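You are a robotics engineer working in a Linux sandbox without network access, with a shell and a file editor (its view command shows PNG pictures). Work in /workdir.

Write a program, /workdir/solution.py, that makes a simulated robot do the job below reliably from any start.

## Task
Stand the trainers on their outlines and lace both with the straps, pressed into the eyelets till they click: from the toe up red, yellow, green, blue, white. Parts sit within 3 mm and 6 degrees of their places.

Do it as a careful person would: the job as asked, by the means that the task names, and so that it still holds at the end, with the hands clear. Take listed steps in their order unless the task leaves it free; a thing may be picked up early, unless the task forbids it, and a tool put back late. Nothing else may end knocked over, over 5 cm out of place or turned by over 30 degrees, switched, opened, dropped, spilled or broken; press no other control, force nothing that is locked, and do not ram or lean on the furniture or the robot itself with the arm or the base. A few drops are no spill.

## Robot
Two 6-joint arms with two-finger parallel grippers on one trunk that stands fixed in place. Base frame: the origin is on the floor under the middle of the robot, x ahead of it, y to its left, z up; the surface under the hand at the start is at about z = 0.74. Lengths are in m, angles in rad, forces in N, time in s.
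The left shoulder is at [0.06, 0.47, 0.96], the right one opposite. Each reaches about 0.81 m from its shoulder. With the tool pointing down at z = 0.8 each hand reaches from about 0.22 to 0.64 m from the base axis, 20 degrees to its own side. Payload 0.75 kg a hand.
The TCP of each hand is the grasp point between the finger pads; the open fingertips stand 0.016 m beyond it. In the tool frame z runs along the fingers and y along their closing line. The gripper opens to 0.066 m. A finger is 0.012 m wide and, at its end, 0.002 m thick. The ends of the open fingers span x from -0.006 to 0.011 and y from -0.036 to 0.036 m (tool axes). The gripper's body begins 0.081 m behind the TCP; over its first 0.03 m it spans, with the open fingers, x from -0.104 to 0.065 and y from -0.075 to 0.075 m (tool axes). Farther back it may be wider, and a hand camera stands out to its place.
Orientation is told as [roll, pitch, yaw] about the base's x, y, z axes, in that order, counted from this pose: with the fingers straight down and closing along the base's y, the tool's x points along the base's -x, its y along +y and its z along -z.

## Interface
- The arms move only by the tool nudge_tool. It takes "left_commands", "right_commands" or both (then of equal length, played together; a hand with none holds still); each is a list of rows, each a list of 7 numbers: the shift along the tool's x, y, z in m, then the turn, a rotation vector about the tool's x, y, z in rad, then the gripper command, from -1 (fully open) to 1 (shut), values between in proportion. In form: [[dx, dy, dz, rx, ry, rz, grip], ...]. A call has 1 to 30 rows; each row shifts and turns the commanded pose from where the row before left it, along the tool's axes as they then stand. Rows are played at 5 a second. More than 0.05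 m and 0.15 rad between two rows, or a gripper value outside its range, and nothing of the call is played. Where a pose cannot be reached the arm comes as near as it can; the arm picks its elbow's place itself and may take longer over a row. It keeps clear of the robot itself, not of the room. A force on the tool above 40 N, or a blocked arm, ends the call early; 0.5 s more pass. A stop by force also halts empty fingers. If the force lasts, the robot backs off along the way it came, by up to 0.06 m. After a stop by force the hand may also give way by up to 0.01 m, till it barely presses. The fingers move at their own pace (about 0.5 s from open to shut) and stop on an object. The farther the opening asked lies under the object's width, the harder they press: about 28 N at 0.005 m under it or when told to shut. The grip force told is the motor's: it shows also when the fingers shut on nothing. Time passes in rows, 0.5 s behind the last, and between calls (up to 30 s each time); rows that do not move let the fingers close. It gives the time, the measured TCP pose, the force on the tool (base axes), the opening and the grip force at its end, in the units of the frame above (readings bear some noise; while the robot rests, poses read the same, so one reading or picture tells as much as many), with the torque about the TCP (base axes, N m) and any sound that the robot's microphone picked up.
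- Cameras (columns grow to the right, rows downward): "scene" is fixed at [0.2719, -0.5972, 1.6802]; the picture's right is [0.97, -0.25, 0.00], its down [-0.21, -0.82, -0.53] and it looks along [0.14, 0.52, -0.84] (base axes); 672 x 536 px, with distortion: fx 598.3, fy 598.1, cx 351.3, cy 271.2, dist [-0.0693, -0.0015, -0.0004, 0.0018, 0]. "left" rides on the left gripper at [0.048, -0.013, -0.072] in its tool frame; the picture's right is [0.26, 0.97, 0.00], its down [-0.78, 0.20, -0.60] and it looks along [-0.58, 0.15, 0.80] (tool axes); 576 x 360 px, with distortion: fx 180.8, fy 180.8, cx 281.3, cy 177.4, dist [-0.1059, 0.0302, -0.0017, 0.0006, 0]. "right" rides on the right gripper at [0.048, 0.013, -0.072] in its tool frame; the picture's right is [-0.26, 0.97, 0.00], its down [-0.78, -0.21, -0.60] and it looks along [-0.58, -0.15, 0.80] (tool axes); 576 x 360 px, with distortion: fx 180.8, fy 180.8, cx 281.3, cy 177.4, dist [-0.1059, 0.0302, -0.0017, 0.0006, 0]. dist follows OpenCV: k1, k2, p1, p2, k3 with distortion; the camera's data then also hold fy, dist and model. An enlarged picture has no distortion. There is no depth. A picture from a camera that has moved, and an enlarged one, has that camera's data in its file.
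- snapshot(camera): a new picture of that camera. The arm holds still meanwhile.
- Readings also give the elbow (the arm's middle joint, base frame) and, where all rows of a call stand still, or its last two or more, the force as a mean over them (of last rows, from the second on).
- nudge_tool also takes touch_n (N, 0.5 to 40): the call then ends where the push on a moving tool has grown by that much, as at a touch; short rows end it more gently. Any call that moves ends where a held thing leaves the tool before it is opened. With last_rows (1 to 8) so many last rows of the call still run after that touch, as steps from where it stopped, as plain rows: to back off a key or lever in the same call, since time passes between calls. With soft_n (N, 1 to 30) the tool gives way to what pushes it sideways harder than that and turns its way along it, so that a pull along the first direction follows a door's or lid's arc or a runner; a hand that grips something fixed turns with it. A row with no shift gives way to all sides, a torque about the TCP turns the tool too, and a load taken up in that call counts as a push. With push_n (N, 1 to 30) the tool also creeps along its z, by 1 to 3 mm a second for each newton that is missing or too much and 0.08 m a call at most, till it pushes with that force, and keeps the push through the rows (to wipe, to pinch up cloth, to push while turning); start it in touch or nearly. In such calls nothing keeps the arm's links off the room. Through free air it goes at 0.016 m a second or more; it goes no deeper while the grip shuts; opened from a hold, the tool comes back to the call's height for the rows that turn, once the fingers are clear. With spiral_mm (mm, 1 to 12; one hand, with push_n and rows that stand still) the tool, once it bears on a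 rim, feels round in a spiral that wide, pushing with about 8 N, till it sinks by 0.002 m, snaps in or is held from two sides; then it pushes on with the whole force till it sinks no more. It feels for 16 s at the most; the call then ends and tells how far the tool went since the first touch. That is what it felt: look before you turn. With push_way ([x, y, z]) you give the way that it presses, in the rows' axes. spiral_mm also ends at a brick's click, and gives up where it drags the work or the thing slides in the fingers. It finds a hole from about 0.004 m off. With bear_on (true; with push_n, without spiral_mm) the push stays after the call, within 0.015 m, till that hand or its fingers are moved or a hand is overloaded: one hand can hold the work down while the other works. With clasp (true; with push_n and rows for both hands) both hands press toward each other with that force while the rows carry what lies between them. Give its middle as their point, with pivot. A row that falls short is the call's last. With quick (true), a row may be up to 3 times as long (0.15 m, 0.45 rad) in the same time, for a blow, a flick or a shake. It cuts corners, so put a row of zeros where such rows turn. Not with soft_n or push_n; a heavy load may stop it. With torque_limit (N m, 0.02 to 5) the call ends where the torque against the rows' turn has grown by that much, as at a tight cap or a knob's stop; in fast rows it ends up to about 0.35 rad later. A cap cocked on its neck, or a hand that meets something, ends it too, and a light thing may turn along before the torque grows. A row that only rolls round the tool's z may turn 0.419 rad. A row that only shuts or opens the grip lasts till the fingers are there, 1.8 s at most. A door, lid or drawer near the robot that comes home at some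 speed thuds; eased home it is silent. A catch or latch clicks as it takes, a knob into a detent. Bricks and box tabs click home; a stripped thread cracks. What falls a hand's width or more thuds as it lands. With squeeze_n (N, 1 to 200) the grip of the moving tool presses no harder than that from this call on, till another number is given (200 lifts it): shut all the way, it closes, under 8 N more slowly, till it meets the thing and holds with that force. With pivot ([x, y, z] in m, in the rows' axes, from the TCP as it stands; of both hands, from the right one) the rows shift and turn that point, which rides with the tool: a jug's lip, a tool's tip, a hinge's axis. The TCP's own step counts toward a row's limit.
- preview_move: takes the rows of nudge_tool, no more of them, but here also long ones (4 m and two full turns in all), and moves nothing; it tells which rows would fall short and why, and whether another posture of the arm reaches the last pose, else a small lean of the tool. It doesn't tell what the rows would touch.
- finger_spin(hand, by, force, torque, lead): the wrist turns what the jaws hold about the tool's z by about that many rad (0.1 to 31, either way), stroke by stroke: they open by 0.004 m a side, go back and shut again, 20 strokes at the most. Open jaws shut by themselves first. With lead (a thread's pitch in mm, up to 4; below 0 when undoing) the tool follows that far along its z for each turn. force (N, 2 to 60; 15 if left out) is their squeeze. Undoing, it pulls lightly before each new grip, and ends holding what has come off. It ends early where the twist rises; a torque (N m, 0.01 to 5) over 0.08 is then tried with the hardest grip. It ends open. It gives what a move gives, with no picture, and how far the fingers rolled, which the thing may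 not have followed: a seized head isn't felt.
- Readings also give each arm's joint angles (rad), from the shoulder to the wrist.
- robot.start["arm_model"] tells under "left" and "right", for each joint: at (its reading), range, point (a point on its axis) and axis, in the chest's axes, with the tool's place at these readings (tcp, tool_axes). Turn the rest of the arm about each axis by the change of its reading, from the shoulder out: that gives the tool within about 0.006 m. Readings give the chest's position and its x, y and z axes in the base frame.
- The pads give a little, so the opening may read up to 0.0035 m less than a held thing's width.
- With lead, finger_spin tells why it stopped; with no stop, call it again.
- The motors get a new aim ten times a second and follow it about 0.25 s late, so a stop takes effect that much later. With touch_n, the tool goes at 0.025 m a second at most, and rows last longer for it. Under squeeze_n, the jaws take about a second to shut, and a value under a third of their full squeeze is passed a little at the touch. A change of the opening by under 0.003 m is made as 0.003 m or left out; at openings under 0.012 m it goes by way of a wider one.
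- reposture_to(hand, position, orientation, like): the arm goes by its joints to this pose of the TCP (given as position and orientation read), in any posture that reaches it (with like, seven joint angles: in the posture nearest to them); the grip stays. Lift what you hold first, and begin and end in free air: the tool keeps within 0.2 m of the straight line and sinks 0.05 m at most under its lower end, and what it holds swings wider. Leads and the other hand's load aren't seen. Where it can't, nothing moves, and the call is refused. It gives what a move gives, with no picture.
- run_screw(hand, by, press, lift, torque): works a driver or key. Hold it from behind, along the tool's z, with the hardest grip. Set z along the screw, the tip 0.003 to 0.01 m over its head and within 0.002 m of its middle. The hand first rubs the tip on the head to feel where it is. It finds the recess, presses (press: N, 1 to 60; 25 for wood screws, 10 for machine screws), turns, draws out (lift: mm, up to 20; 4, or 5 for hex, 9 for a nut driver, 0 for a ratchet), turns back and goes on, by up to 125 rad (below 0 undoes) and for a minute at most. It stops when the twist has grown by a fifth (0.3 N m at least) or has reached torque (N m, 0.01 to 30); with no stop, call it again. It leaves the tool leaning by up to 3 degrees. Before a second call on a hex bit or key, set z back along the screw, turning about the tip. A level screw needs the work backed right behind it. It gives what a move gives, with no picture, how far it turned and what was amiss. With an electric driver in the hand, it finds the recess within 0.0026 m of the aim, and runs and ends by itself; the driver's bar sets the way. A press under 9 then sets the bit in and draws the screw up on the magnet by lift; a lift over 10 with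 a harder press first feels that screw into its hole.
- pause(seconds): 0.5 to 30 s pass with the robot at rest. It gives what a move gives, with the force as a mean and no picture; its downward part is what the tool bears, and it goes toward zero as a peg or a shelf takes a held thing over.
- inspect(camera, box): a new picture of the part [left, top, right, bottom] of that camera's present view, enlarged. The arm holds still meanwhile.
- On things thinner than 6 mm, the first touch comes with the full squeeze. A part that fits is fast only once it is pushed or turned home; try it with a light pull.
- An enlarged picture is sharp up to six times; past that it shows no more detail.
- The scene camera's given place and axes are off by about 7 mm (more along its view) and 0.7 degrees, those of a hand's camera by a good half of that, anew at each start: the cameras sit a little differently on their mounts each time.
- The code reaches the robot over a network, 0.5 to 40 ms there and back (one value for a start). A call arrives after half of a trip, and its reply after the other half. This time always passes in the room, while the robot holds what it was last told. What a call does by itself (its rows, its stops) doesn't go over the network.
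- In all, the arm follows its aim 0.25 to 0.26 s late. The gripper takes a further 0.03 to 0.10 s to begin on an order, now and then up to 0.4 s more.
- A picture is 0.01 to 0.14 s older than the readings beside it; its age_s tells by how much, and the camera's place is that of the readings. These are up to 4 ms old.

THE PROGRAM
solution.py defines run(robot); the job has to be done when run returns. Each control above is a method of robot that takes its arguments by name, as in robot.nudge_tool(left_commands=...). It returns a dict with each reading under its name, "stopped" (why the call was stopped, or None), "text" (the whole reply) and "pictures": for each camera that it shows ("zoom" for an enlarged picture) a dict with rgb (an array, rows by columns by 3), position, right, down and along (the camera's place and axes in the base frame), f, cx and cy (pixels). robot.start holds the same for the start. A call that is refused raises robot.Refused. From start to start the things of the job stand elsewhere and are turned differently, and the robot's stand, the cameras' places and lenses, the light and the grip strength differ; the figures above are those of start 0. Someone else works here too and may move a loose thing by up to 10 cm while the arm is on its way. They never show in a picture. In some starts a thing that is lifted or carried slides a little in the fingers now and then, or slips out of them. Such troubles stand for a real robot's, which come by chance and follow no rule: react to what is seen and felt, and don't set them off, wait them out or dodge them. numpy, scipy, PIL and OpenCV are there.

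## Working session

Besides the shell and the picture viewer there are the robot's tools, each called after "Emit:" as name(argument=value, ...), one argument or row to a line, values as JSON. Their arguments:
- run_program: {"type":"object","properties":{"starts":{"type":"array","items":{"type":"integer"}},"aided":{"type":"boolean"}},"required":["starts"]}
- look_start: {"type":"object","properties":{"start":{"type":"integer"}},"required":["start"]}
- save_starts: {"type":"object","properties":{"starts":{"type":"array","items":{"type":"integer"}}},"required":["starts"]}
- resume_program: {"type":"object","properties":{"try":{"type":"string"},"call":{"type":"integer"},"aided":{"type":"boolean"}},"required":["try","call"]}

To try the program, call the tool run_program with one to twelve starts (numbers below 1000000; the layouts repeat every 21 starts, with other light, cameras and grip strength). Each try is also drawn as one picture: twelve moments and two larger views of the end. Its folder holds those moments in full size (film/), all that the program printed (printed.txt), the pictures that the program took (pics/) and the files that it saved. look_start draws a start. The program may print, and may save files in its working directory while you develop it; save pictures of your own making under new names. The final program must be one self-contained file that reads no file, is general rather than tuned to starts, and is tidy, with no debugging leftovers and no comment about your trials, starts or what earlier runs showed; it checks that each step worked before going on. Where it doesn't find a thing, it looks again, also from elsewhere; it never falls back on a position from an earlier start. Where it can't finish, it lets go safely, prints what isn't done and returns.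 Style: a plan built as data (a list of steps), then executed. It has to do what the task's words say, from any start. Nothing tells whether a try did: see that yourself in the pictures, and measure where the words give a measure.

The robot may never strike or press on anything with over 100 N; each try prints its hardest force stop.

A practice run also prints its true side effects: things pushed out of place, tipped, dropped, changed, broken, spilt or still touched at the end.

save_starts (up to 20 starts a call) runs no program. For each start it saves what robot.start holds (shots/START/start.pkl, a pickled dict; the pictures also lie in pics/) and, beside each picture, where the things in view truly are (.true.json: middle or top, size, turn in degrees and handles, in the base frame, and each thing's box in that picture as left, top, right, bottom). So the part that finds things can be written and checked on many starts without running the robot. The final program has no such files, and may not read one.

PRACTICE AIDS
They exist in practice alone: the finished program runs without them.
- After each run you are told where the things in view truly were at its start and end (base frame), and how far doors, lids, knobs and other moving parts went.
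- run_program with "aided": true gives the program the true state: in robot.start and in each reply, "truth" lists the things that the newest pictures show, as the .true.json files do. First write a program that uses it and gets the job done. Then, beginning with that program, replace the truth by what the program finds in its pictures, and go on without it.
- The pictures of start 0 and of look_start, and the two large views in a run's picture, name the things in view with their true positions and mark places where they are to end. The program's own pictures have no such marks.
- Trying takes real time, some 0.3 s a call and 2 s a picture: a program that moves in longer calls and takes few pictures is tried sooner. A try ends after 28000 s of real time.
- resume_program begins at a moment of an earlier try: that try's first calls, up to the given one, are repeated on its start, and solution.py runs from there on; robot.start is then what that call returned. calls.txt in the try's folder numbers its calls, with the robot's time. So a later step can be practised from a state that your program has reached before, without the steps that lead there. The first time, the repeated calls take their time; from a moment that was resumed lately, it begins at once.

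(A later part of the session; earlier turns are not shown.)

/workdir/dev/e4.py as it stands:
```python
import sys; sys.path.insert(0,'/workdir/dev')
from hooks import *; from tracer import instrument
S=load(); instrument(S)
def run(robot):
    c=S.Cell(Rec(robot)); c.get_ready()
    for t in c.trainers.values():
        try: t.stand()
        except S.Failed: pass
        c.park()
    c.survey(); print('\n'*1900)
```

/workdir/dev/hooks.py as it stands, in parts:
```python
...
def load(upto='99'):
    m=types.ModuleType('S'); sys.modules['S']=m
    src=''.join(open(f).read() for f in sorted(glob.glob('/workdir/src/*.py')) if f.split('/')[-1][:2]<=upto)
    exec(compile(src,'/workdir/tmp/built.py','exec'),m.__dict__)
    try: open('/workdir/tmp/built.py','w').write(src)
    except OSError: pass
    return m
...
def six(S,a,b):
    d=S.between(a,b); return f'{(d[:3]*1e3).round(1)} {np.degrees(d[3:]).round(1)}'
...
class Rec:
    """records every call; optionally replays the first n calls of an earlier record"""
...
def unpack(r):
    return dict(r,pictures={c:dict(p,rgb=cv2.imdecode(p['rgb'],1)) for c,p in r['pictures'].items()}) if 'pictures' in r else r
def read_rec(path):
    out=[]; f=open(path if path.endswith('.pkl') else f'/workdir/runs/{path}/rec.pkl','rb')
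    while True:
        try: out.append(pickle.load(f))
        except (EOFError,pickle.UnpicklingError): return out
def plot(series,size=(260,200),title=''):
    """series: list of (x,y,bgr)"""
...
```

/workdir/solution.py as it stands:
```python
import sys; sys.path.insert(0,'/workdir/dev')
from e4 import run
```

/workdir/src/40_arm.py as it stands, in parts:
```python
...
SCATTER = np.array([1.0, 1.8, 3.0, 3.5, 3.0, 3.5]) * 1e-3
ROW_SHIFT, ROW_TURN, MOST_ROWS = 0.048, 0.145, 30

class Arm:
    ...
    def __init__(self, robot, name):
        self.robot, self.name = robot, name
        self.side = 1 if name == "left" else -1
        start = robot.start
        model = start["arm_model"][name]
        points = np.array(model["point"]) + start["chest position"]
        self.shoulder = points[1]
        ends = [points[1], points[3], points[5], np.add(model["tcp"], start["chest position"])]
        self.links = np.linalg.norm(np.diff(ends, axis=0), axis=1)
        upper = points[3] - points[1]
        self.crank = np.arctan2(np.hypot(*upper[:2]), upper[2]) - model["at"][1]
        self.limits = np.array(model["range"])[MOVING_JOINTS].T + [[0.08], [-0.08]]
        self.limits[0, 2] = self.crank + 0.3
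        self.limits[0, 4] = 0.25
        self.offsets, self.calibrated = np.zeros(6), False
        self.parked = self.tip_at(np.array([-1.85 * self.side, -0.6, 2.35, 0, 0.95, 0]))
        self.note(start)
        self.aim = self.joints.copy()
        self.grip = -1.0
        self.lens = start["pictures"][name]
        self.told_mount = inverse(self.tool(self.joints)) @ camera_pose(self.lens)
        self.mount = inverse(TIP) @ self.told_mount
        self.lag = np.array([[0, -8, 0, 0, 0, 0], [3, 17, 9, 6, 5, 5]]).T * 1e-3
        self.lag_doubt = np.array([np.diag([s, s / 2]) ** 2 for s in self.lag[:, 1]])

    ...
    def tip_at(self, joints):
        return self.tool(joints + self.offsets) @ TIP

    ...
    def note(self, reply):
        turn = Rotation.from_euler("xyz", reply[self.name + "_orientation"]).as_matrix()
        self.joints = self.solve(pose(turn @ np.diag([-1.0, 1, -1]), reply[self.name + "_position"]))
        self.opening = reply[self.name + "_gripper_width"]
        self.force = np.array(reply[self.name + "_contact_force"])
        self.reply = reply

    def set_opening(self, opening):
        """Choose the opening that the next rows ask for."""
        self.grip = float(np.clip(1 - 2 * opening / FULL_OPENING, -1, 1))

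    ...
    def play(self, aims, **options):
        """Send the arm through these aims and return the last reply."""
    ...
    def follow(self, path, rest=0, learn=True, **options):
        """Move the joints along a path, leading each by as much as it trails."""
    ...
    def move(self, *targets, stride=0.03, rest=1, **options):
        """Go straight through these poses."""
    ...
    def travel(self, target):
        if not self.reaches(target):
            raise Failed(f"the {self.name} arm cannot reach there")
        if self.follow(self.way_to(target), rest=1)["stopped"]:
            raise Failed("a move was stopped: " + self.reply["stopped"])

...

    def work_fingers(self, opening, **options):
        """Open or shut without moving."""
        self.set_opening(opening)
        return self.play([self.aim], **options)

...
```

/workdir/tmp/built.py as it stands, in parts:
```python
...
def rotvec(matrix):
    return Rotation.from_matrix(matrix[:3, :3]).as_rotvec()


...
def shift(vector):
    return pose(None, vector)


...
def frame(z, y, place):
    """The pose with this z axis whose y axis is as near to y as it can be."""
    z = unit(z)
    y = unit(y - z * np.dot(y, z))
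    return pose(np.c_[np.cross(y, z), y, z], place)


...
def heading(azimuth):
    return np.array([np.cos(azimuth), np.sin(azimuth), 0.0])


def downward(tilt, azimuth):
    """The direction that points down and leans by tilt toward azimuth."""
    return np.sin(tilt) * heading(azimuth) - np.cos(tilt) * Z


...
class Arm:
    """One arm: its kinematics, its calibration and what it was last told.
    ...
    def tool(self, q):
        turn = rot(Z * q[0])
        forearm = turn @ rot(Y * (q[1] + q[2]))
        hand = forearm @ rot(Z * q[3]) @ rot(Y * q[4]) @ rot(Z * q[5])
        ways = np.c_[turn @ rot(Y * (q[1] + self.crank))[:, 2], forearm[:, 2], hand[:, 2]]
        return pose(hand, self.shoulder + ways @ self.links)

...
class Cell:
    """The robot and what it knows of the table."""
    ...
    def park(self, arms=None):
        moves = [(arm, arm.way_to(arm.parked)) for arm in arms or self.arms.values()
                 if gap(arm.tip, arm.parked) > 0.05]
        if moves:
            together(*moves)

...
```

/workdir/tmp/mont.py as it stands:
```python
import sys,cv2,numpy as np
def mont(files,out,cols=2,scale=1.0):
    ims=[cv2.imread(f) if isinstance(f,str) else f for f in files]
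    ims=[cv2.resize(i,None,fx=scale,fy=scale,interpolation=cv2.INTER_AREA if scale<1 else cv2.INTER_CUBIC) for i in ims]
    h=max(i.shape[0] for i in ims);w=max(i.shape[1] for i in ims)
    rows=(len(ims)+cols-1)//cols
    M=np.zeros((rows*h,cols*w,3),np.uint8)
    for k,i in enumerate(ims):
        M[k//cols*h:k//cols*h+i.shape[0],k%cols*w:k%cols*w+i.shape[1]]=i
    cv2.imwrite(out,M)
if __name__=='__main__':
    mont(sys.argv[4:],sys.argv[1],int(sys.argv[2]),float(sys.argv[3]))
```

```bash
cd /workdir; ls runs/*/rec.pkl | tr '\n' ' '; grep -n "push" dev/e*.py | cut -c1-220; for r in 010 011 012; do tail -n 6 runs/${r}_start0/calls.txt | cut -c1-200; done; grep -il "snap" runs/*/printed.txt
```

```text
runs/013_start0/rec.pkl runs/013_start12/rec.pkl runs/013_start7/rec.pkl runs/015_start12/rec.pkl runs/015_start13/rec.pkl runs/015_start17/rec.pkl runs/015_start18/rec.pkl runs/015_start4/rec.pkl runs/015_start8/rec.pkl dev/e1.py:61:        r=a.move(shift(-Z*d*MM)@home(shoe)@inverse(inhand),learn=False); st(a,f'push{d}',home(shoe)@inverse(inhand))
dev/e1.py:63:    see(a,col,home(shoe),'pushed',spread(3,10),sl=0)
35 40.3 s inspect
36 41.6 s nudge_tool
37 41.6 s inspect
38 45.2 s pause
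39 45.3 s inspect
40 46.7 s nudge_tool
72 78.3 s nudge_tool
73 78.3 s inspect
74 79.3 s nudge_tool
75 80.6 s nudge_tool
76 81.6 s nudge_tool
77 81.6 s inspect
70 80.2 s nudge_tool
71 80.2 s inspect
72 81.3 s nudge_tool
73 82.5 s nudge_tool
74 83.6 s nudge_tool
75 84.3 s nudge_tool
runs/012_start0/printed.txt
```

```bash
cd /workdir; cat runs/012_start0/solution.py | cut -c1-220 | head -30; grep -v '^$' runs/012_start0/printed.txt | cut -c1-330 | tail -22
```

```text
import numpy as np, pickle
np.set_printoptions(precision=4,suppress=True,linewidth=200)
def run(robot):
    log=[]
    def show(r,tag):
        log.append(r)
        t=r['text']; extra=[l for l in t.split('\n') if not l.startswith(('left_','right_','chest','t:'))]
        print(tag,r['t'],r['right_position'],r['right_orientation'],r['right_contact_force'],r['right_moment'],r['right_gripper_width'],r['stopped'],extra,[k for k in r if not k.startswith(('left_','right_','chest'))])
    show(robot.start,'s')
    for n in (10,20,30):
        r=robot.nudge_tool(right_commands=[[0]*6+[1]]*15,push_n=n,push_way=[-0.707,0,0.707]); show(r,n)
        robot.inspect(camera='right',box=[200,100,400,225])
    for k in range(4):
        r=robot.nudge_tool(right_commands=[[-.004,0,.004,0,0,0,1]]*3); show(r,k)
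s 71.6 [0.5714, -0.2496, 0.8684] [-0.038, 0.761, 3.095] [3.0, 1.6, 7.4] [-0.32, 0.01, -0.32] 0.0147 None ["right joints allow a turn about the tool's z of: [4.712, -1.222]"] ['stopped', 'text', 't', "right joints allow a turn about the tool's z of", 'pictures', 'arm_model']
10 75.1 [0.5738, -0.2484, 0.8666] [-0.05, 0.778, 3.087] [-2.1, 0.8, 13.6] [-0.27, -0.08, -0.45] 0.0147 None ["right joints allow a turn about the tool's z of: [4.712, -1.396]", 'heard: snap'] ['stopped', 'text', 't', "right joints allow a turn about the tool's z of", 'heard', 'pictures']
20 78.7 [0.5798, -0.2466, 0.8665] [-0.067, 0.822, 3.074] [-8.8, -3.0, 28.3] [-0.5, -0.12, -0.6] 0.015 None ["right joints allow a turn about the tool's z of: [4.538, -1.571]"] ['stopped', 'text', 't', "right joints allow a turn about the tool's z of", 'pictures']
30 80.2 [0.582, -0.2451, 0.8662] [-0.081, 0.838, 3.065] [3.4, 1.9, -0.7] [0.03, 0.02, 0.07] 0.015 stopped in row 5 (right hand): the force on the tool passed its limit at 40 N (the readings are from after the stop); the commanded pose is now the measured one ["right joints allow a turn about the tool's z of: [4.538, -1.571]", 's
0 81.3 [0.5854, -0.2432, 0.8665] [-0.091, 0.866, 3.061] [-2.7, 0.8, 9.5] [-0.49, -0.02, -0.51] 0.015 None ["right joints allow a turn about the tool's z of: [4.363, -1.745]", 'stops so far: 1, the hardest at 40 N'] ['stopped', 'text', 't', "right joints allow a turn about the tool's z of", 'stops so far', 'pictures']
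1 82.5 [0.5894, -0.2413, 0.8666] [-0.11, 0.892, 3.047] [-16.7, -8.2, 22.3] [-0.21, -0.01, -0.22] 0.015 None ["right joints allow a turn about the tool's z of: [4.189, -1.745]", 'stops so far: 1, the hardest at 40 N'] ['stopped', 'text', 't', "right joints allow a turn about the tool's z of", 'stops so far', 'pictures']
2 83.6 [0.5938, -0.2379, 0.8614] [-0.131, 0.909, 3.032] [-15.2, -6.2, 24.0] [-0.13, -0.09, -0.23] 0.0159 None ["right joints allow a turn about the tool's z of: [4.189, -1.92]", 'stops so far: 1, the hardest at 40 N'] ['stopped', 'text', 't', "right joints allow a turn about the tool's z of", 'stops so far', 'pictures']
3 84.3 [0.5912, -0.2383, 0.8442] [-0.113, 0.885, 3.044] [-2.2, -1.7, 1.4] [0.12, 0.03, 0.16] 0.0 stopped in row 1 (right hand): the held thing left the tool; the commanded pose is now the measured one ["right joints allow a turn about the tool's z of: [4.189, -1.92]", 'stops so far: 1, the hardest at 40 N', 'stopped in row 1 (ri
```

```bash
cd /workdir; python - <<'E'
p='src/40_arm.py'; s=open(p).read()
s=s.replace('''ROW_SHIFT, ROW_TURN''','''STIFFNESS = np.array([150.0, 215, 215, 30, 37, 10])
ROW_SHIFT, ROW_TURN''',1)
s=s.replace('''        self.offsets, self.calibrated = np.zeros(6), False
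''','''        self.offsets, self.calibrated, self.clicks = np.zeros(6), False, 0
''')
s=s.replace('''        self.reply = reply

''','''        self.clicks += "snap" in str(reply.get("heard"))
        self.reply = reply

''')
s=s.replace('''    def work_fingers(''','''    def leads_for(self, force, joints):
        """By how much the aims must lead the joints for the tip to push with a force."""
        here = self.tip_at(joints)[:3, 3]
        levers = np.array([self.tip_at(joints + d)[:3, 3] - here for d in np.eye(6) * 1e-4]) / 1e-4
        return levers @ force / STIFFNESS

    def work_fingers(''')
open(p,'w').write(s)
E
cat > dev/e5.py <<'E'
import sys; sys.path.insert(0,'/workdir/dev')
from hooks import *
S=load()
def run(robot):
    c=S.Cell(Rec(robot)); out=[]; rs=np.random.RandomState(0)
    for a in c.arms.values(): a.set_opening(0)
    c.park()
    for name,xy,lean,az in (('right',(.34,-.06),38,0),('right',(.34,-.1),38,100),('left',(.34,.06),38,0),('left',(.33,.08),10,-60)):
        a=c.arms[name]; az=np.radians(az); T=S.frame(S.downward(np.radians(lean),az),S.heading(az+np.pi/2),[*xy,.78])
        a.travel(T); a.move(S.shift(-S.Z*.06)@T,stride=.004,learn=False,touch_n=8); a.follow([a.joints],learn=False)
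        q0=a.joints.copy(); base=a.aim.copy()
        for rep in range(3):
            k=np.exp(rs.randn(6)*.25*(rep>0))
            for F in (0,4,8,12,16,20,24,12,0):
                r=a.play([base+k*a.leads_for(-S.Z*F,q0)]*4)
                out.append((name,lean,az,rep,F,a.aim.copy(),a.joints.copy(),a.force,np.array(r[name+'_moment']),r['stopped']))
                if rep==0: print(name,lean,F,a.force,six(S,a.tip_at(q0),a.tip),r['stopped'])
                if r['stopped']: break
        c.park()
    pickle.dump(out,open('k.pkl','wb')); print('\n'*1900)
E
sed -i 's/from e[0-9]* import/from e5 import/' solution.py
```

```text
(no output)
```

Emit:
run_program(
  starts=[18],
)

```text
start 18: the program ran to its end; ended at 193 s after 125 calls; force stops 0; side effects: none; picture: runs/016_start18/film.png
truly, at the start (base frame, m): washed left trainer middle [0.568, -0.237, 0.801], turned 92.0 degrees; washed right trainer middle [0.594, 0.177, 0.801], turned 96.0 degrees; red lace strap middle [0.279, -0.251, 0.744], turned -65.0 degrees; yellow lace strap middle [0.696, -0.338, 0.744], turned 18.0 degrees; green lace strap middle [0.377, -0.248, 0.744], turned -79.0 degrees; blue lace strap middle [0.445, -0.361, 0.758], turned -108.0 degrees; white lace strap middle [0.295, -0.332, 0.744], turned 142.0 degrees; red lace strap middle [0.731, 0.298, 0.744], turned -63.0 degrees; yellow lace strap middle [0.47, 0.304, 0.758], turned 76.0 degrees; green lace strap middle [0.615, 0.422, 0.744], turned -57.0 degrees; blue lace strap middle [0.301, 0.287, 0.744], turned -145.0 degrees; white lace strap middle [0.274, 0.208, 0.744], turned -27.0 degrees; tongue of the washed left trainer middle [0.57, -0.239, 0.828], turned to -0.0 degrees (shut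 0.0, open 50.0); tongue of the washed right trainer middle [0.596, 0.178, 0.828], turned to -0.0 degrees (shut 0.0, open 50.0); blue foam bottle middle [0.53, 0.415, 0.793], turned -90.0 degrees; pleated air filter middle [0.435, -0.53, 0.75], turned -90.0 degrees
truly, at the end (base frame, m): washed left trainer middle [0.568, -0.237, 0.801], turned 92.0 degrees; washed right trainer middle [0.594, 0.177, 0.801], turned 96.0 degrees; red lace strap middle [0.279, -0.251, 0.744], turned -65.0 degrees; yellow lace strap middle [0.696, -0.338, 0.744], turned 18.0 degrees; green lace strap middle [0.377, -0.248, 0.744], turned -79.0 degrees; blue lace strap middle [0.445, -0.361, 0.758], turned -108.0 degrees; white lace strap middle [0.295, -0.332, 0.744], turned 142.0 degrees; red lace strap middle [0.731, 0.298, 0.744], turned -63.0 degrees; yellow lace strap middle [0.47, 0.304, 0.758], turned 76.0 degrees; green lace strap middle [0.615, 0.422, 0.744], turned -57.0 degrees; blue lace strap middle [0.301, 0.287, 0.744], turned -145.0 degrees; white lace strap middle [0.274, 0.208, 0.744], turned -27.0 degrees
truly, parts that move: tongue of the washed left trainer turns from 0 (shut) to 50 (open) degrees: -0 at the start, -0 to -0 on the way, -0 at the end; tongue of the washed right trainer turns from 0 (shut) to 50 (open) degrees: -0 at the start, -0 to -0 on the way, -0 at the end
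.6] None
left 10 0 [-1.8  3.4 -0.4] [-0.4  0.4 -0.2] [-0.1 -0.1 -0. ] None
left 10 4 [-0.2  0.2  2.1] [-0.9 -0.2 -0. ] [ 0.  -0.2 -0.1] None
left 10 8 [-1.3  0.1  4.1] [ 0.2 -0.5  0.6] [ 0.1  0.1 -0.1] None
left 10 12 [ 1.6 -2.9  4.6] [ 4.9 -1.1  4.2] [ 0.2  1.  -0.1] None
left 10 16 [ 2.5 -4.7  8.9] [ 5.6 -0.9  5.1] [ 0.2  1.1 -0.1] None
left 10 20 [ 3.3 -5.4 11.1] [ 5.7 -1.1  5.1] [0.2 1.1 0. ] None
left 10 24 [  9.6 -14.1  14.5] [ 5.7 -1.2  5.2] [0.2 1.1 0. ] None
left 10 12 [-3.   3.5  3.7] [ 5.8 -0.9  5. ] [0.1 1.1 0. ] None
left 10 0 [-3.   4.2 -3.9] [ 3.7 -0.3  4. ] [0.  0.8 0. ] None
```

```bash
cd /workdir; grep -v '^$' runs/016_start18/printed.txt | head -27 | cut -c1-100; cat > tmp/k.py <<'E'
import sys; sys.path.insert(0,'/workdir/dev')
from hooks import *
S=load(); R=read_rec('016_start18')
class B: start=unpack(R[0][2])
A={n:S.Arm(B,n) for n in('left','right')}; D=pickle.load(open('runs/016_start18/k.pkl','rb')); ims=[]; ser=[[] for _ in range(6)]
cols={}
for n,lean,az,rep,F,aim,q,f,m,st in D:
    a=A[n]; T=a.tool(q); J=[]
    for d in np.eye(6)*1e-5:
        T2=a.tool(q+d); J.append(np.r_[T2[:3,3]-T[:3,3],S.rotvec(T2[:3,:3]@T[:3,:3].T)]/1e-5)
    tau=-np.array(J)@np.r_[f,m]; c=cols.setdefault((n,lean,az),[(255,0,0),(0,160,0),(0,0,255),(0,0,0)][len(cols)%4])
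    for j in range(6): ser[j].append(((aim-q)[j]*1e3,tau[j],c))
for j in range(6):
    x=np.array([s[0] for s in ser[j]]); y=np.array([s[1] for s in ser[j]]); print(j,np.polyfit(x/1e3,y,1))
    ims.append(plot([([s[0]],[s[1]],s[2]) for s in ser[j]],(330,260),f'j{j}'))
cv2.imwrite('tmp/m.png',np.vstack([np.hstack(ims[:3]),np.hstack(ims[3:])]))
E
python tmp/k.py
```

```text
right 38 0 [-2.4 -6.7 -1.2] [-0.4  0.5 -0.2] [-0.1 -0.1  0. ] None
right 38 4 [0.1 1.6 1.5] [0.1 1.5 0.1] [-0.3  0.2  0.4] None
right 38 8 [-1.1 -1.9  5.2] [ 2.8  0.6 -0. ] [-0.   0.7  1. ] None
right 38 12 [-1.2 -3.   4.4] [ 9.  -2.   3.2] [0.4 1.7 1.2] None
right 38 16 [2.  3.8 5.9] [14.1 -3.7  6.7] [0.7 2.2 1.1] None
right 38 20 [-0.8 -2.6  4.6] [22.  -6.6 10. ] [1.  3.4 1.1] None
right 38 24 [-1.7 -6.1  4.7] [ 28.7 -10.6  13.7] [1.9 4.1 1.2] None
right 38 12 [-2.4 -4.6 -5.1] [ 22.5 -10.6  14. ] [ 2.   2.7 -0.1] None
right 38 0 [ 0.  -1.6 -9.3] [ 8.6 -3.3  7.9] [ 0.9  0.7 -0.6] None
right 38 0 [ 5.6  4.9 -5. ] [ 0.1  0.1 -0.1] [ 0.  0. -0.] None
right 38 4 [ 8.7  4.5 -1.3] [2.9 0.  0.2] [ 0.3  0.5 -0.4] None
right 38 8 [1.3 1.3 2. ] [5.2 1.4 0.3] [ 0.1  1.  -0.8] None
right 38 12 [2.6 0.6 4.6] [8.  1.3 0.7] [ 0.3  1.7 -1. ] None
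right 38 16 [1.8 1.2 4.6] [13.5  4.   2.5] [-0.1  2.2 -1.1] None
right 38 20 [-1.1 -0.9  5.6] [20.5  8.   5.8] [-0.7  3.1 -1. ] None
right 38 24 [-0.3  0.3  5.6] [26.8  9.5  8.4] [-0.8  3.9 -1.2] None
right 38 12 [-2.4 -1.5 -4.7] [22.6  9.7  8.4] [-1.  3.  0.] None
right 38 0 [-0.6  0.9 -9.4] [8.6 4.2 4.8] [-0.4  0.8  0.4] None
left 38 0 [ 2.9 -6.9 -4. ] [ 0.  -0.7 -0.1] [ 0.1  0.  -0. ] None
left 38 4 [ 2.1 -8.7 -1.6] [ 2.  -1.  -0.2] [ 0.3  0.5 -0.3] None
left 38 8 [ 2.4 -3.8  1.5] [4.6 0.7 0.1] [-0.   1.  -0.9] None
left 38 12 [ 1.5 -3.6  4.8] [9.  2.1 1. ] [ 0.   1.7 -1. ] None
left 38 16 [-1.5  2.1  4.4] [16.5  4.9  4.7] [-0.6  2.7 -1. ] None
left 38 20 [ 0.9 -3.8  4.8] [21.3  6.8  7.4] [-0.9  3.3 -1. ] None
left 38 24 [ 0.6 -4.3  4.4] [27.8 10.7 11.1] [-1.6  3.9 -1.3] None
left 38 12 [-0.9  1.7 -5.3] [22.5 10.  10.7] [-1.5  2.9  0.1] None
left 38 0 [-1.1  3.1 -8.2] [7.7 3.3 4.7] [-0.4  0.7  0.6] None
0 [73.5694  0.0403]
1 [163.1304  -0.4704]
2 [190.6994   0.1404]
3 [40.2187 -0.1312]
4 [66.4768  0.3373]
5 [-1.4429 -0.0052]
```

View /workdir/tmp/m.png

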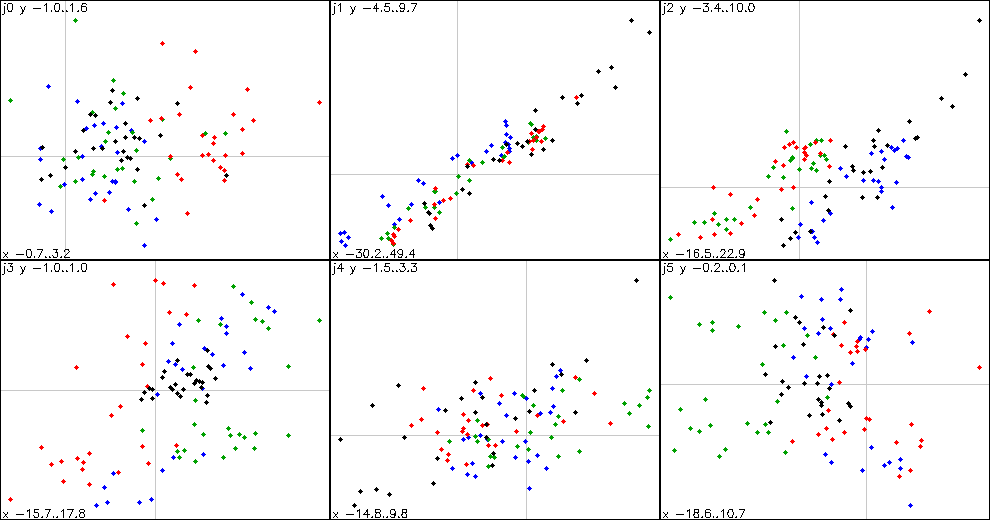

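```bash
cd /workdir; python - <<'E'
p='dev/e5.py'; s=open(p).read()
s=s.replace("a.travel(T); a.move(S.shift(-S.Z*.06)@T,stride=.004,learn=False,touch_n=8); a.follow([a.joints],learn=False)",
"""a.travel(T)
        for d in np.arange(.02,.07,.004):
            a.move(S.shift(-S.Z*d)@T,learn=False)
            if a.tip[2,3]-(T[2,3]-d)>.005: break
        a.follow([a.joints+1e-3*np.sign(a.leads_for(-S.Z,a.joints))],learn=False)""")
s=s.replace("for F in (0,4,8,12,16,20,24,12,0):","for F in (0,4,8,12,16,20,24,28,0,-8):").replace("[base+k*a.leads_for(-S.Z*F,q0)]*4","[base+k*a.leads_for(-S.Z*F,q0)]*5").replace("if r['stopped']: break","if r['stopped'] or a.force[2]>30: a.play([base]*3); break")
s=s.replace("('right',(.34,-.1),38,100),","('right',(.32,-.1),38,0),").replace("('left',(.33,.08),10,-60)","('left',(.33,.08),25,-60)").replace("print('\\n'*1900)","print('\\n'*2500)")
open(p,'w').write(s)
E
sed -i 's/016_start18/017_start18/g' tmp/k.py
```

```text
(no output)
```

Emit:
run_program(
  starts=[18],
)

```text
start 18: the program crashed; ended at 151 s after 94 calls; force stops 0; side effects: none; picture: runs/017_start18/film.png
truly, at the start (base frame, m): washed left trainer middle [0.568, -0.237, 0.801], turned 92.0 degrees; washed right trainer middle [0.594, 0.177, 0.801], turned 96.0 degrees; red lace strap middle [0.279, -0.251, 0.744], turned -65.0 degrees; yellow lace strap middle [0.696, -0.338, 0.744], turned 18.0 degrees; green lace strap middle [0.377, -0.248, 0.744], turned -79.0 degrees; blue lace strap middle [0.445, -0.361, 0.758], turned -108.0 degrees; white lace strap middle [0.295, -0.332, 0.744], turned 142.0 degrees; red lace strap middle [0.731, 0.298, 0.744], turned -63.0 degrees; yellow lace strap middle [0.47, 0.304, 0.758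], turned 76.0 degrees; green lace strap middle [0.615, 0.422, 0.744], turned -57.0 degrees; blue lace strap middle [0.301, 0.287, 0.744], turned -145.0 degrees; white lace strap middle [0.274, 0.208, 0.744], turned -27.0 degrees; tongue of the washed left trainer middle [0.57, -0.239, 0.828], turned to -0.0 degrees (shut 0.0, open 50.0); tongue of the washed right trainer middle [0.596, 0.178, 0.828], turned to -0.0 degrees (shut 0.0, open 50.0); blue foam bottle middle [0.53, 0.415, 0.793], turned -90.0 degrees; pleated air filter middle [0.435, -0.53, 0.75], turned -90.0 degrees
truly, at the end (base frame, m): washed left trainer middle [0.568, -0.237, 0.801], turned 92.0 degrees; washed right trainer middle [0.594, 0.177, 0.801], turned 96.0 degrees; red lace strap middle [0.279, -0.251, 0.744], turned -65.0 degrees; yellow lace strap middle [0.696, -0.338, 0.744], turned 18.0 degrees; green lace strap middle [0.377, -0.248, 0.744], turned -79.0 degrees; blue lace strap middle [0.445, -0.361, 0.758], turned -108.0 degrees; white lace strap middle [0.295, -0.332, 0.744], turned 142.0 degrees; red lace strap middle [0.731, 0.298, 0.744], turned -63.0 degrees; yellow lace strap middle [0.47, 0.304, 0.758], turned 76.0 degrees; green lace strap middle [0.615, 0.422, 0.744], turned -57.0 degrees; blue lace strap middle [0.301, 0.287, 0.744], turned -145.0 degrees; white lace strap middle [0.274, 0.208, 0.744], turned -27.0 degrees; tongue of the washed right trainer middle [0.596, 0.178, 0.828], turned to -0.0 degrees (shut 0.0, open 50.0); blue foam bottle middle [0.53, 0.415, 0.793], turned -90.0 degrees; tongue of the washed left trainer middle [0.57, -0.239, 0.828], turned to -0.0 degrees (shut 0.0, open 50.0)
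truly, parts that move: tongue of the washed left trainer turns from 0 (shut) to 50 (open) degrees: -0 at the start, -0 to -0 on the way, -0 at the end; tongue of the washed right trainer turns from 0 (shut) to 50 (open) degrees: -0 at the start, -0 to -0 on the way, -0 at the end
right 38 0 [-2.2  0.6 10.4] [ 0.1 -0.  -0.1] [ 0.   0.  -0.1] None
right 38 4 [-2.3 -2.7 13.2] [-0.  -0.1  0. ] [ 0.1 -0.1 -0.3] None
right 38 8 [ 0.1  0.7 19.8] [ 0.  -0.2  0.1] [-0.1  0.2 -0.2] None
right 38 12 [ 2.1  9.5 22.1] [-0.  -0.2  0.2] [-0.2  0.3  0.3] None
right 38 16 [ 1.8  3.4 27.4] [-0.1 -0.3  0.2] [-0.2  0.4  0.3] None
right 38 20 [ 0.5 -2.2 32.5] [-0.1 -0.4  0.4] [-0.3  0.8  0.4] None
right 38 0 [-0.5  1.8  9.7] [-0.  -0.1  0. ] [-0.1 -0.2 -0.1] None
right 38 4 [ 0.1  4.4 11.8] [-0.  -0.1  0.1] [-0.2 -0.1 -0.3] None
right 38 8 [ 0.6  1.3 16.9] [-0.  -0.2  0.1] [-0.2 -0.1 -0.1] None
right 38 12 [-0.8 -2.1 25.3] [-0.1 -0.2  0.3] [-0.3  0.3  0.2] None
right 38 16 [ 1.4  2.1 29.8] [-0.1 -0.3  0.3] [-0.3  0.5  0.2] None
right 38 20 [ 2.8  3.2 32.6] [-0.2 -0.4  0.4] [-0.4  0.9  0.4] None
left 38 0 [ 0.3 -8.2  5.4] [ 0.1 -0.   0. ] [0.1 0.  0.2] None
left 38 4 [ 1.4 -9.2 10.6] [ 0.3 -0.1 -0.1] [0.1 0.1 0.2] None
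left 38 8 [ 2.3 -6.2 13.7] [ 0.4 -0.1 -0.1] [0.5 0.5 0.1] None
left 38 12 [  4.5 -11.4  17.4] [ 0.5 -0.3 -0.1] [ 0.5  0.5 -0.2] None
left 38 16 [ 2.3 -5.2 24.1] [ 0.6 -0.4 -0.1] [ 0.6  0.7 -0.3] None
left 38 20 [ 5.5 -9.4 27.7] [ 0.9 -0.4  0. ] [ 0.7  0.8 -0.3] None
left 38 24 [ 4.1 -2.2 31.5] [ 1.  -0.4  0.1] [ 0.8  1.2 -0.5] None
Traceback (most recent call last):
  File "/workdir/dev/e5.py", line 12, in run
    a.move(S.shift(-S.Z*d)@T,learn=False)
    ~~~~~~^^^^^^^^^^^^^^^^^^^^^^^^^^^^^^^
  File "/workdir/tmp/built.py", line 698, in move
    raise Failed(f"the {self.name} arm cannot reach there")
S.Failed: the left arm cannot reach there
```

```bash
cd /workdir; grep -v '^$' runs/017_start18/printed.txt | awk 'NR<=8 || (NR>20 && NR<29)' | cut -c1-100; python tmp/k.py
```

```text
right 38 0 [-2.2  0.6 10.4] [ 0.1 -0.  -0.1] [ 0.   0.  -0.1] None
right 38 4 [-2.3 -2.7 13.2] [-0.  -0.1  0. ] [ 0.1 -0.1 -0.3] None
right 38 8 [ 0.1  0.7 19.8] [ 0.  -0.2  0.1] [-0.1  0.2 -0.2] None
right 38 12 [ 2.1  9.5 22.1] [-0.  -0.2  0.2] [-0.2  0.3  0.3] None
right 38 16 [ 1.8  3.4 27.4] [-0.1 -0.3  0.2] [-0.2  0.4  0.3] None
right 38 20 [ 0.5 -2.2 32.5] [-0.1 -0.4  0.4] [-0.3  0.8  0.4] None
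right 38 0 [-0.5  1.8  9.7] [-0.  -0.1  0. ] [-0.1 -0.2 -0.1] None
right 38 4 [ 0.1  4.4 11.8] [-0.  -0.1  0.1] [-0.2 -0.1 -0.3] None
  File "<frozen runpy>", line 203, in _run_module_as_main
  File "<frozen runpy>", line 88, in _run_code
  File "/workdir/dev/e5.py", line 12, in run
    a.move(S.shift(-S.Z*d)@T,learn=False)
    ~~~~~~^^^^^^^^^^^^^^^^^^^^^^^^^^^^^^^
  File "/workdir/tmp/built.py", line 698, in moveTraceback (most recent call last):
  File "/workdir/tmp/k.py", line 5, in <module>
    A={n:S.Arm(B,n) for n in('left','right')}; D=pickle.load(open('runs/017_start18/k.pkl','rb')); ims=[]; ser=[[] for _ in range(6)]
                                                             ~~~~^^^^^^^^^^^^^^^^^^^^^^^^^^^^^^^
FileNotFoundError: [Errno 2] No such file or directory: 'runs/017_start18/k.pkl'
```

View /workdir/tmp/m.png

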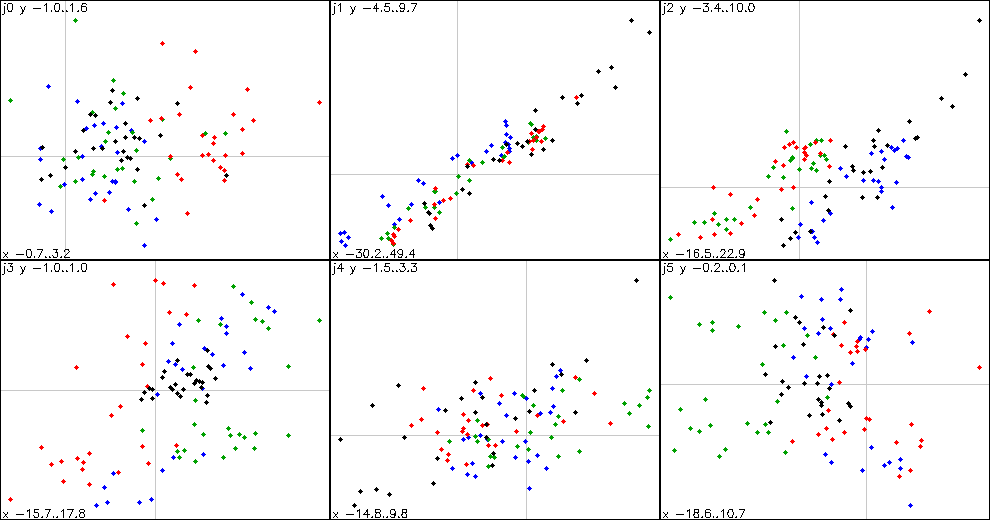

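```bash
cd /workdir/tmp; sed -e "s/Rec(robot)/Rec(robot,'017_start18',10**6)/" -e "s/,('left',(.33,.08),25,-60)//" -e "s/print(.*//;s/if rep==0: $/pass/" ../dev/e5.py > r5.py; echo "run(None)" >> r5.py; sed -i "s/pickle.dump(out,open('k.pkl','wb')); /pickle.dump(out,open('k.pkl','wb'))/" r5.py; python r5.py; cd ..; sed -i "s#runs/017_start18/k.pkl#tmp/k.pkl#" tmp/k.py; sed -i 's/    a=A\[n\]; T=/    if F<4: continue\n    a=A[n]; T=/; s/np.r_\[f,m\]/np.r_[0,0,f[2],0,0,0]/' tmp/k.py; python tmp/k.py
```

```text
0 [ 0. -0.]
1 [203.3276   1.3556]
2 [200.646    1.8754]
3 [45.0048  0.0971]
4 [49.4638 -0.2704]
5 [ 0. -0.]
```

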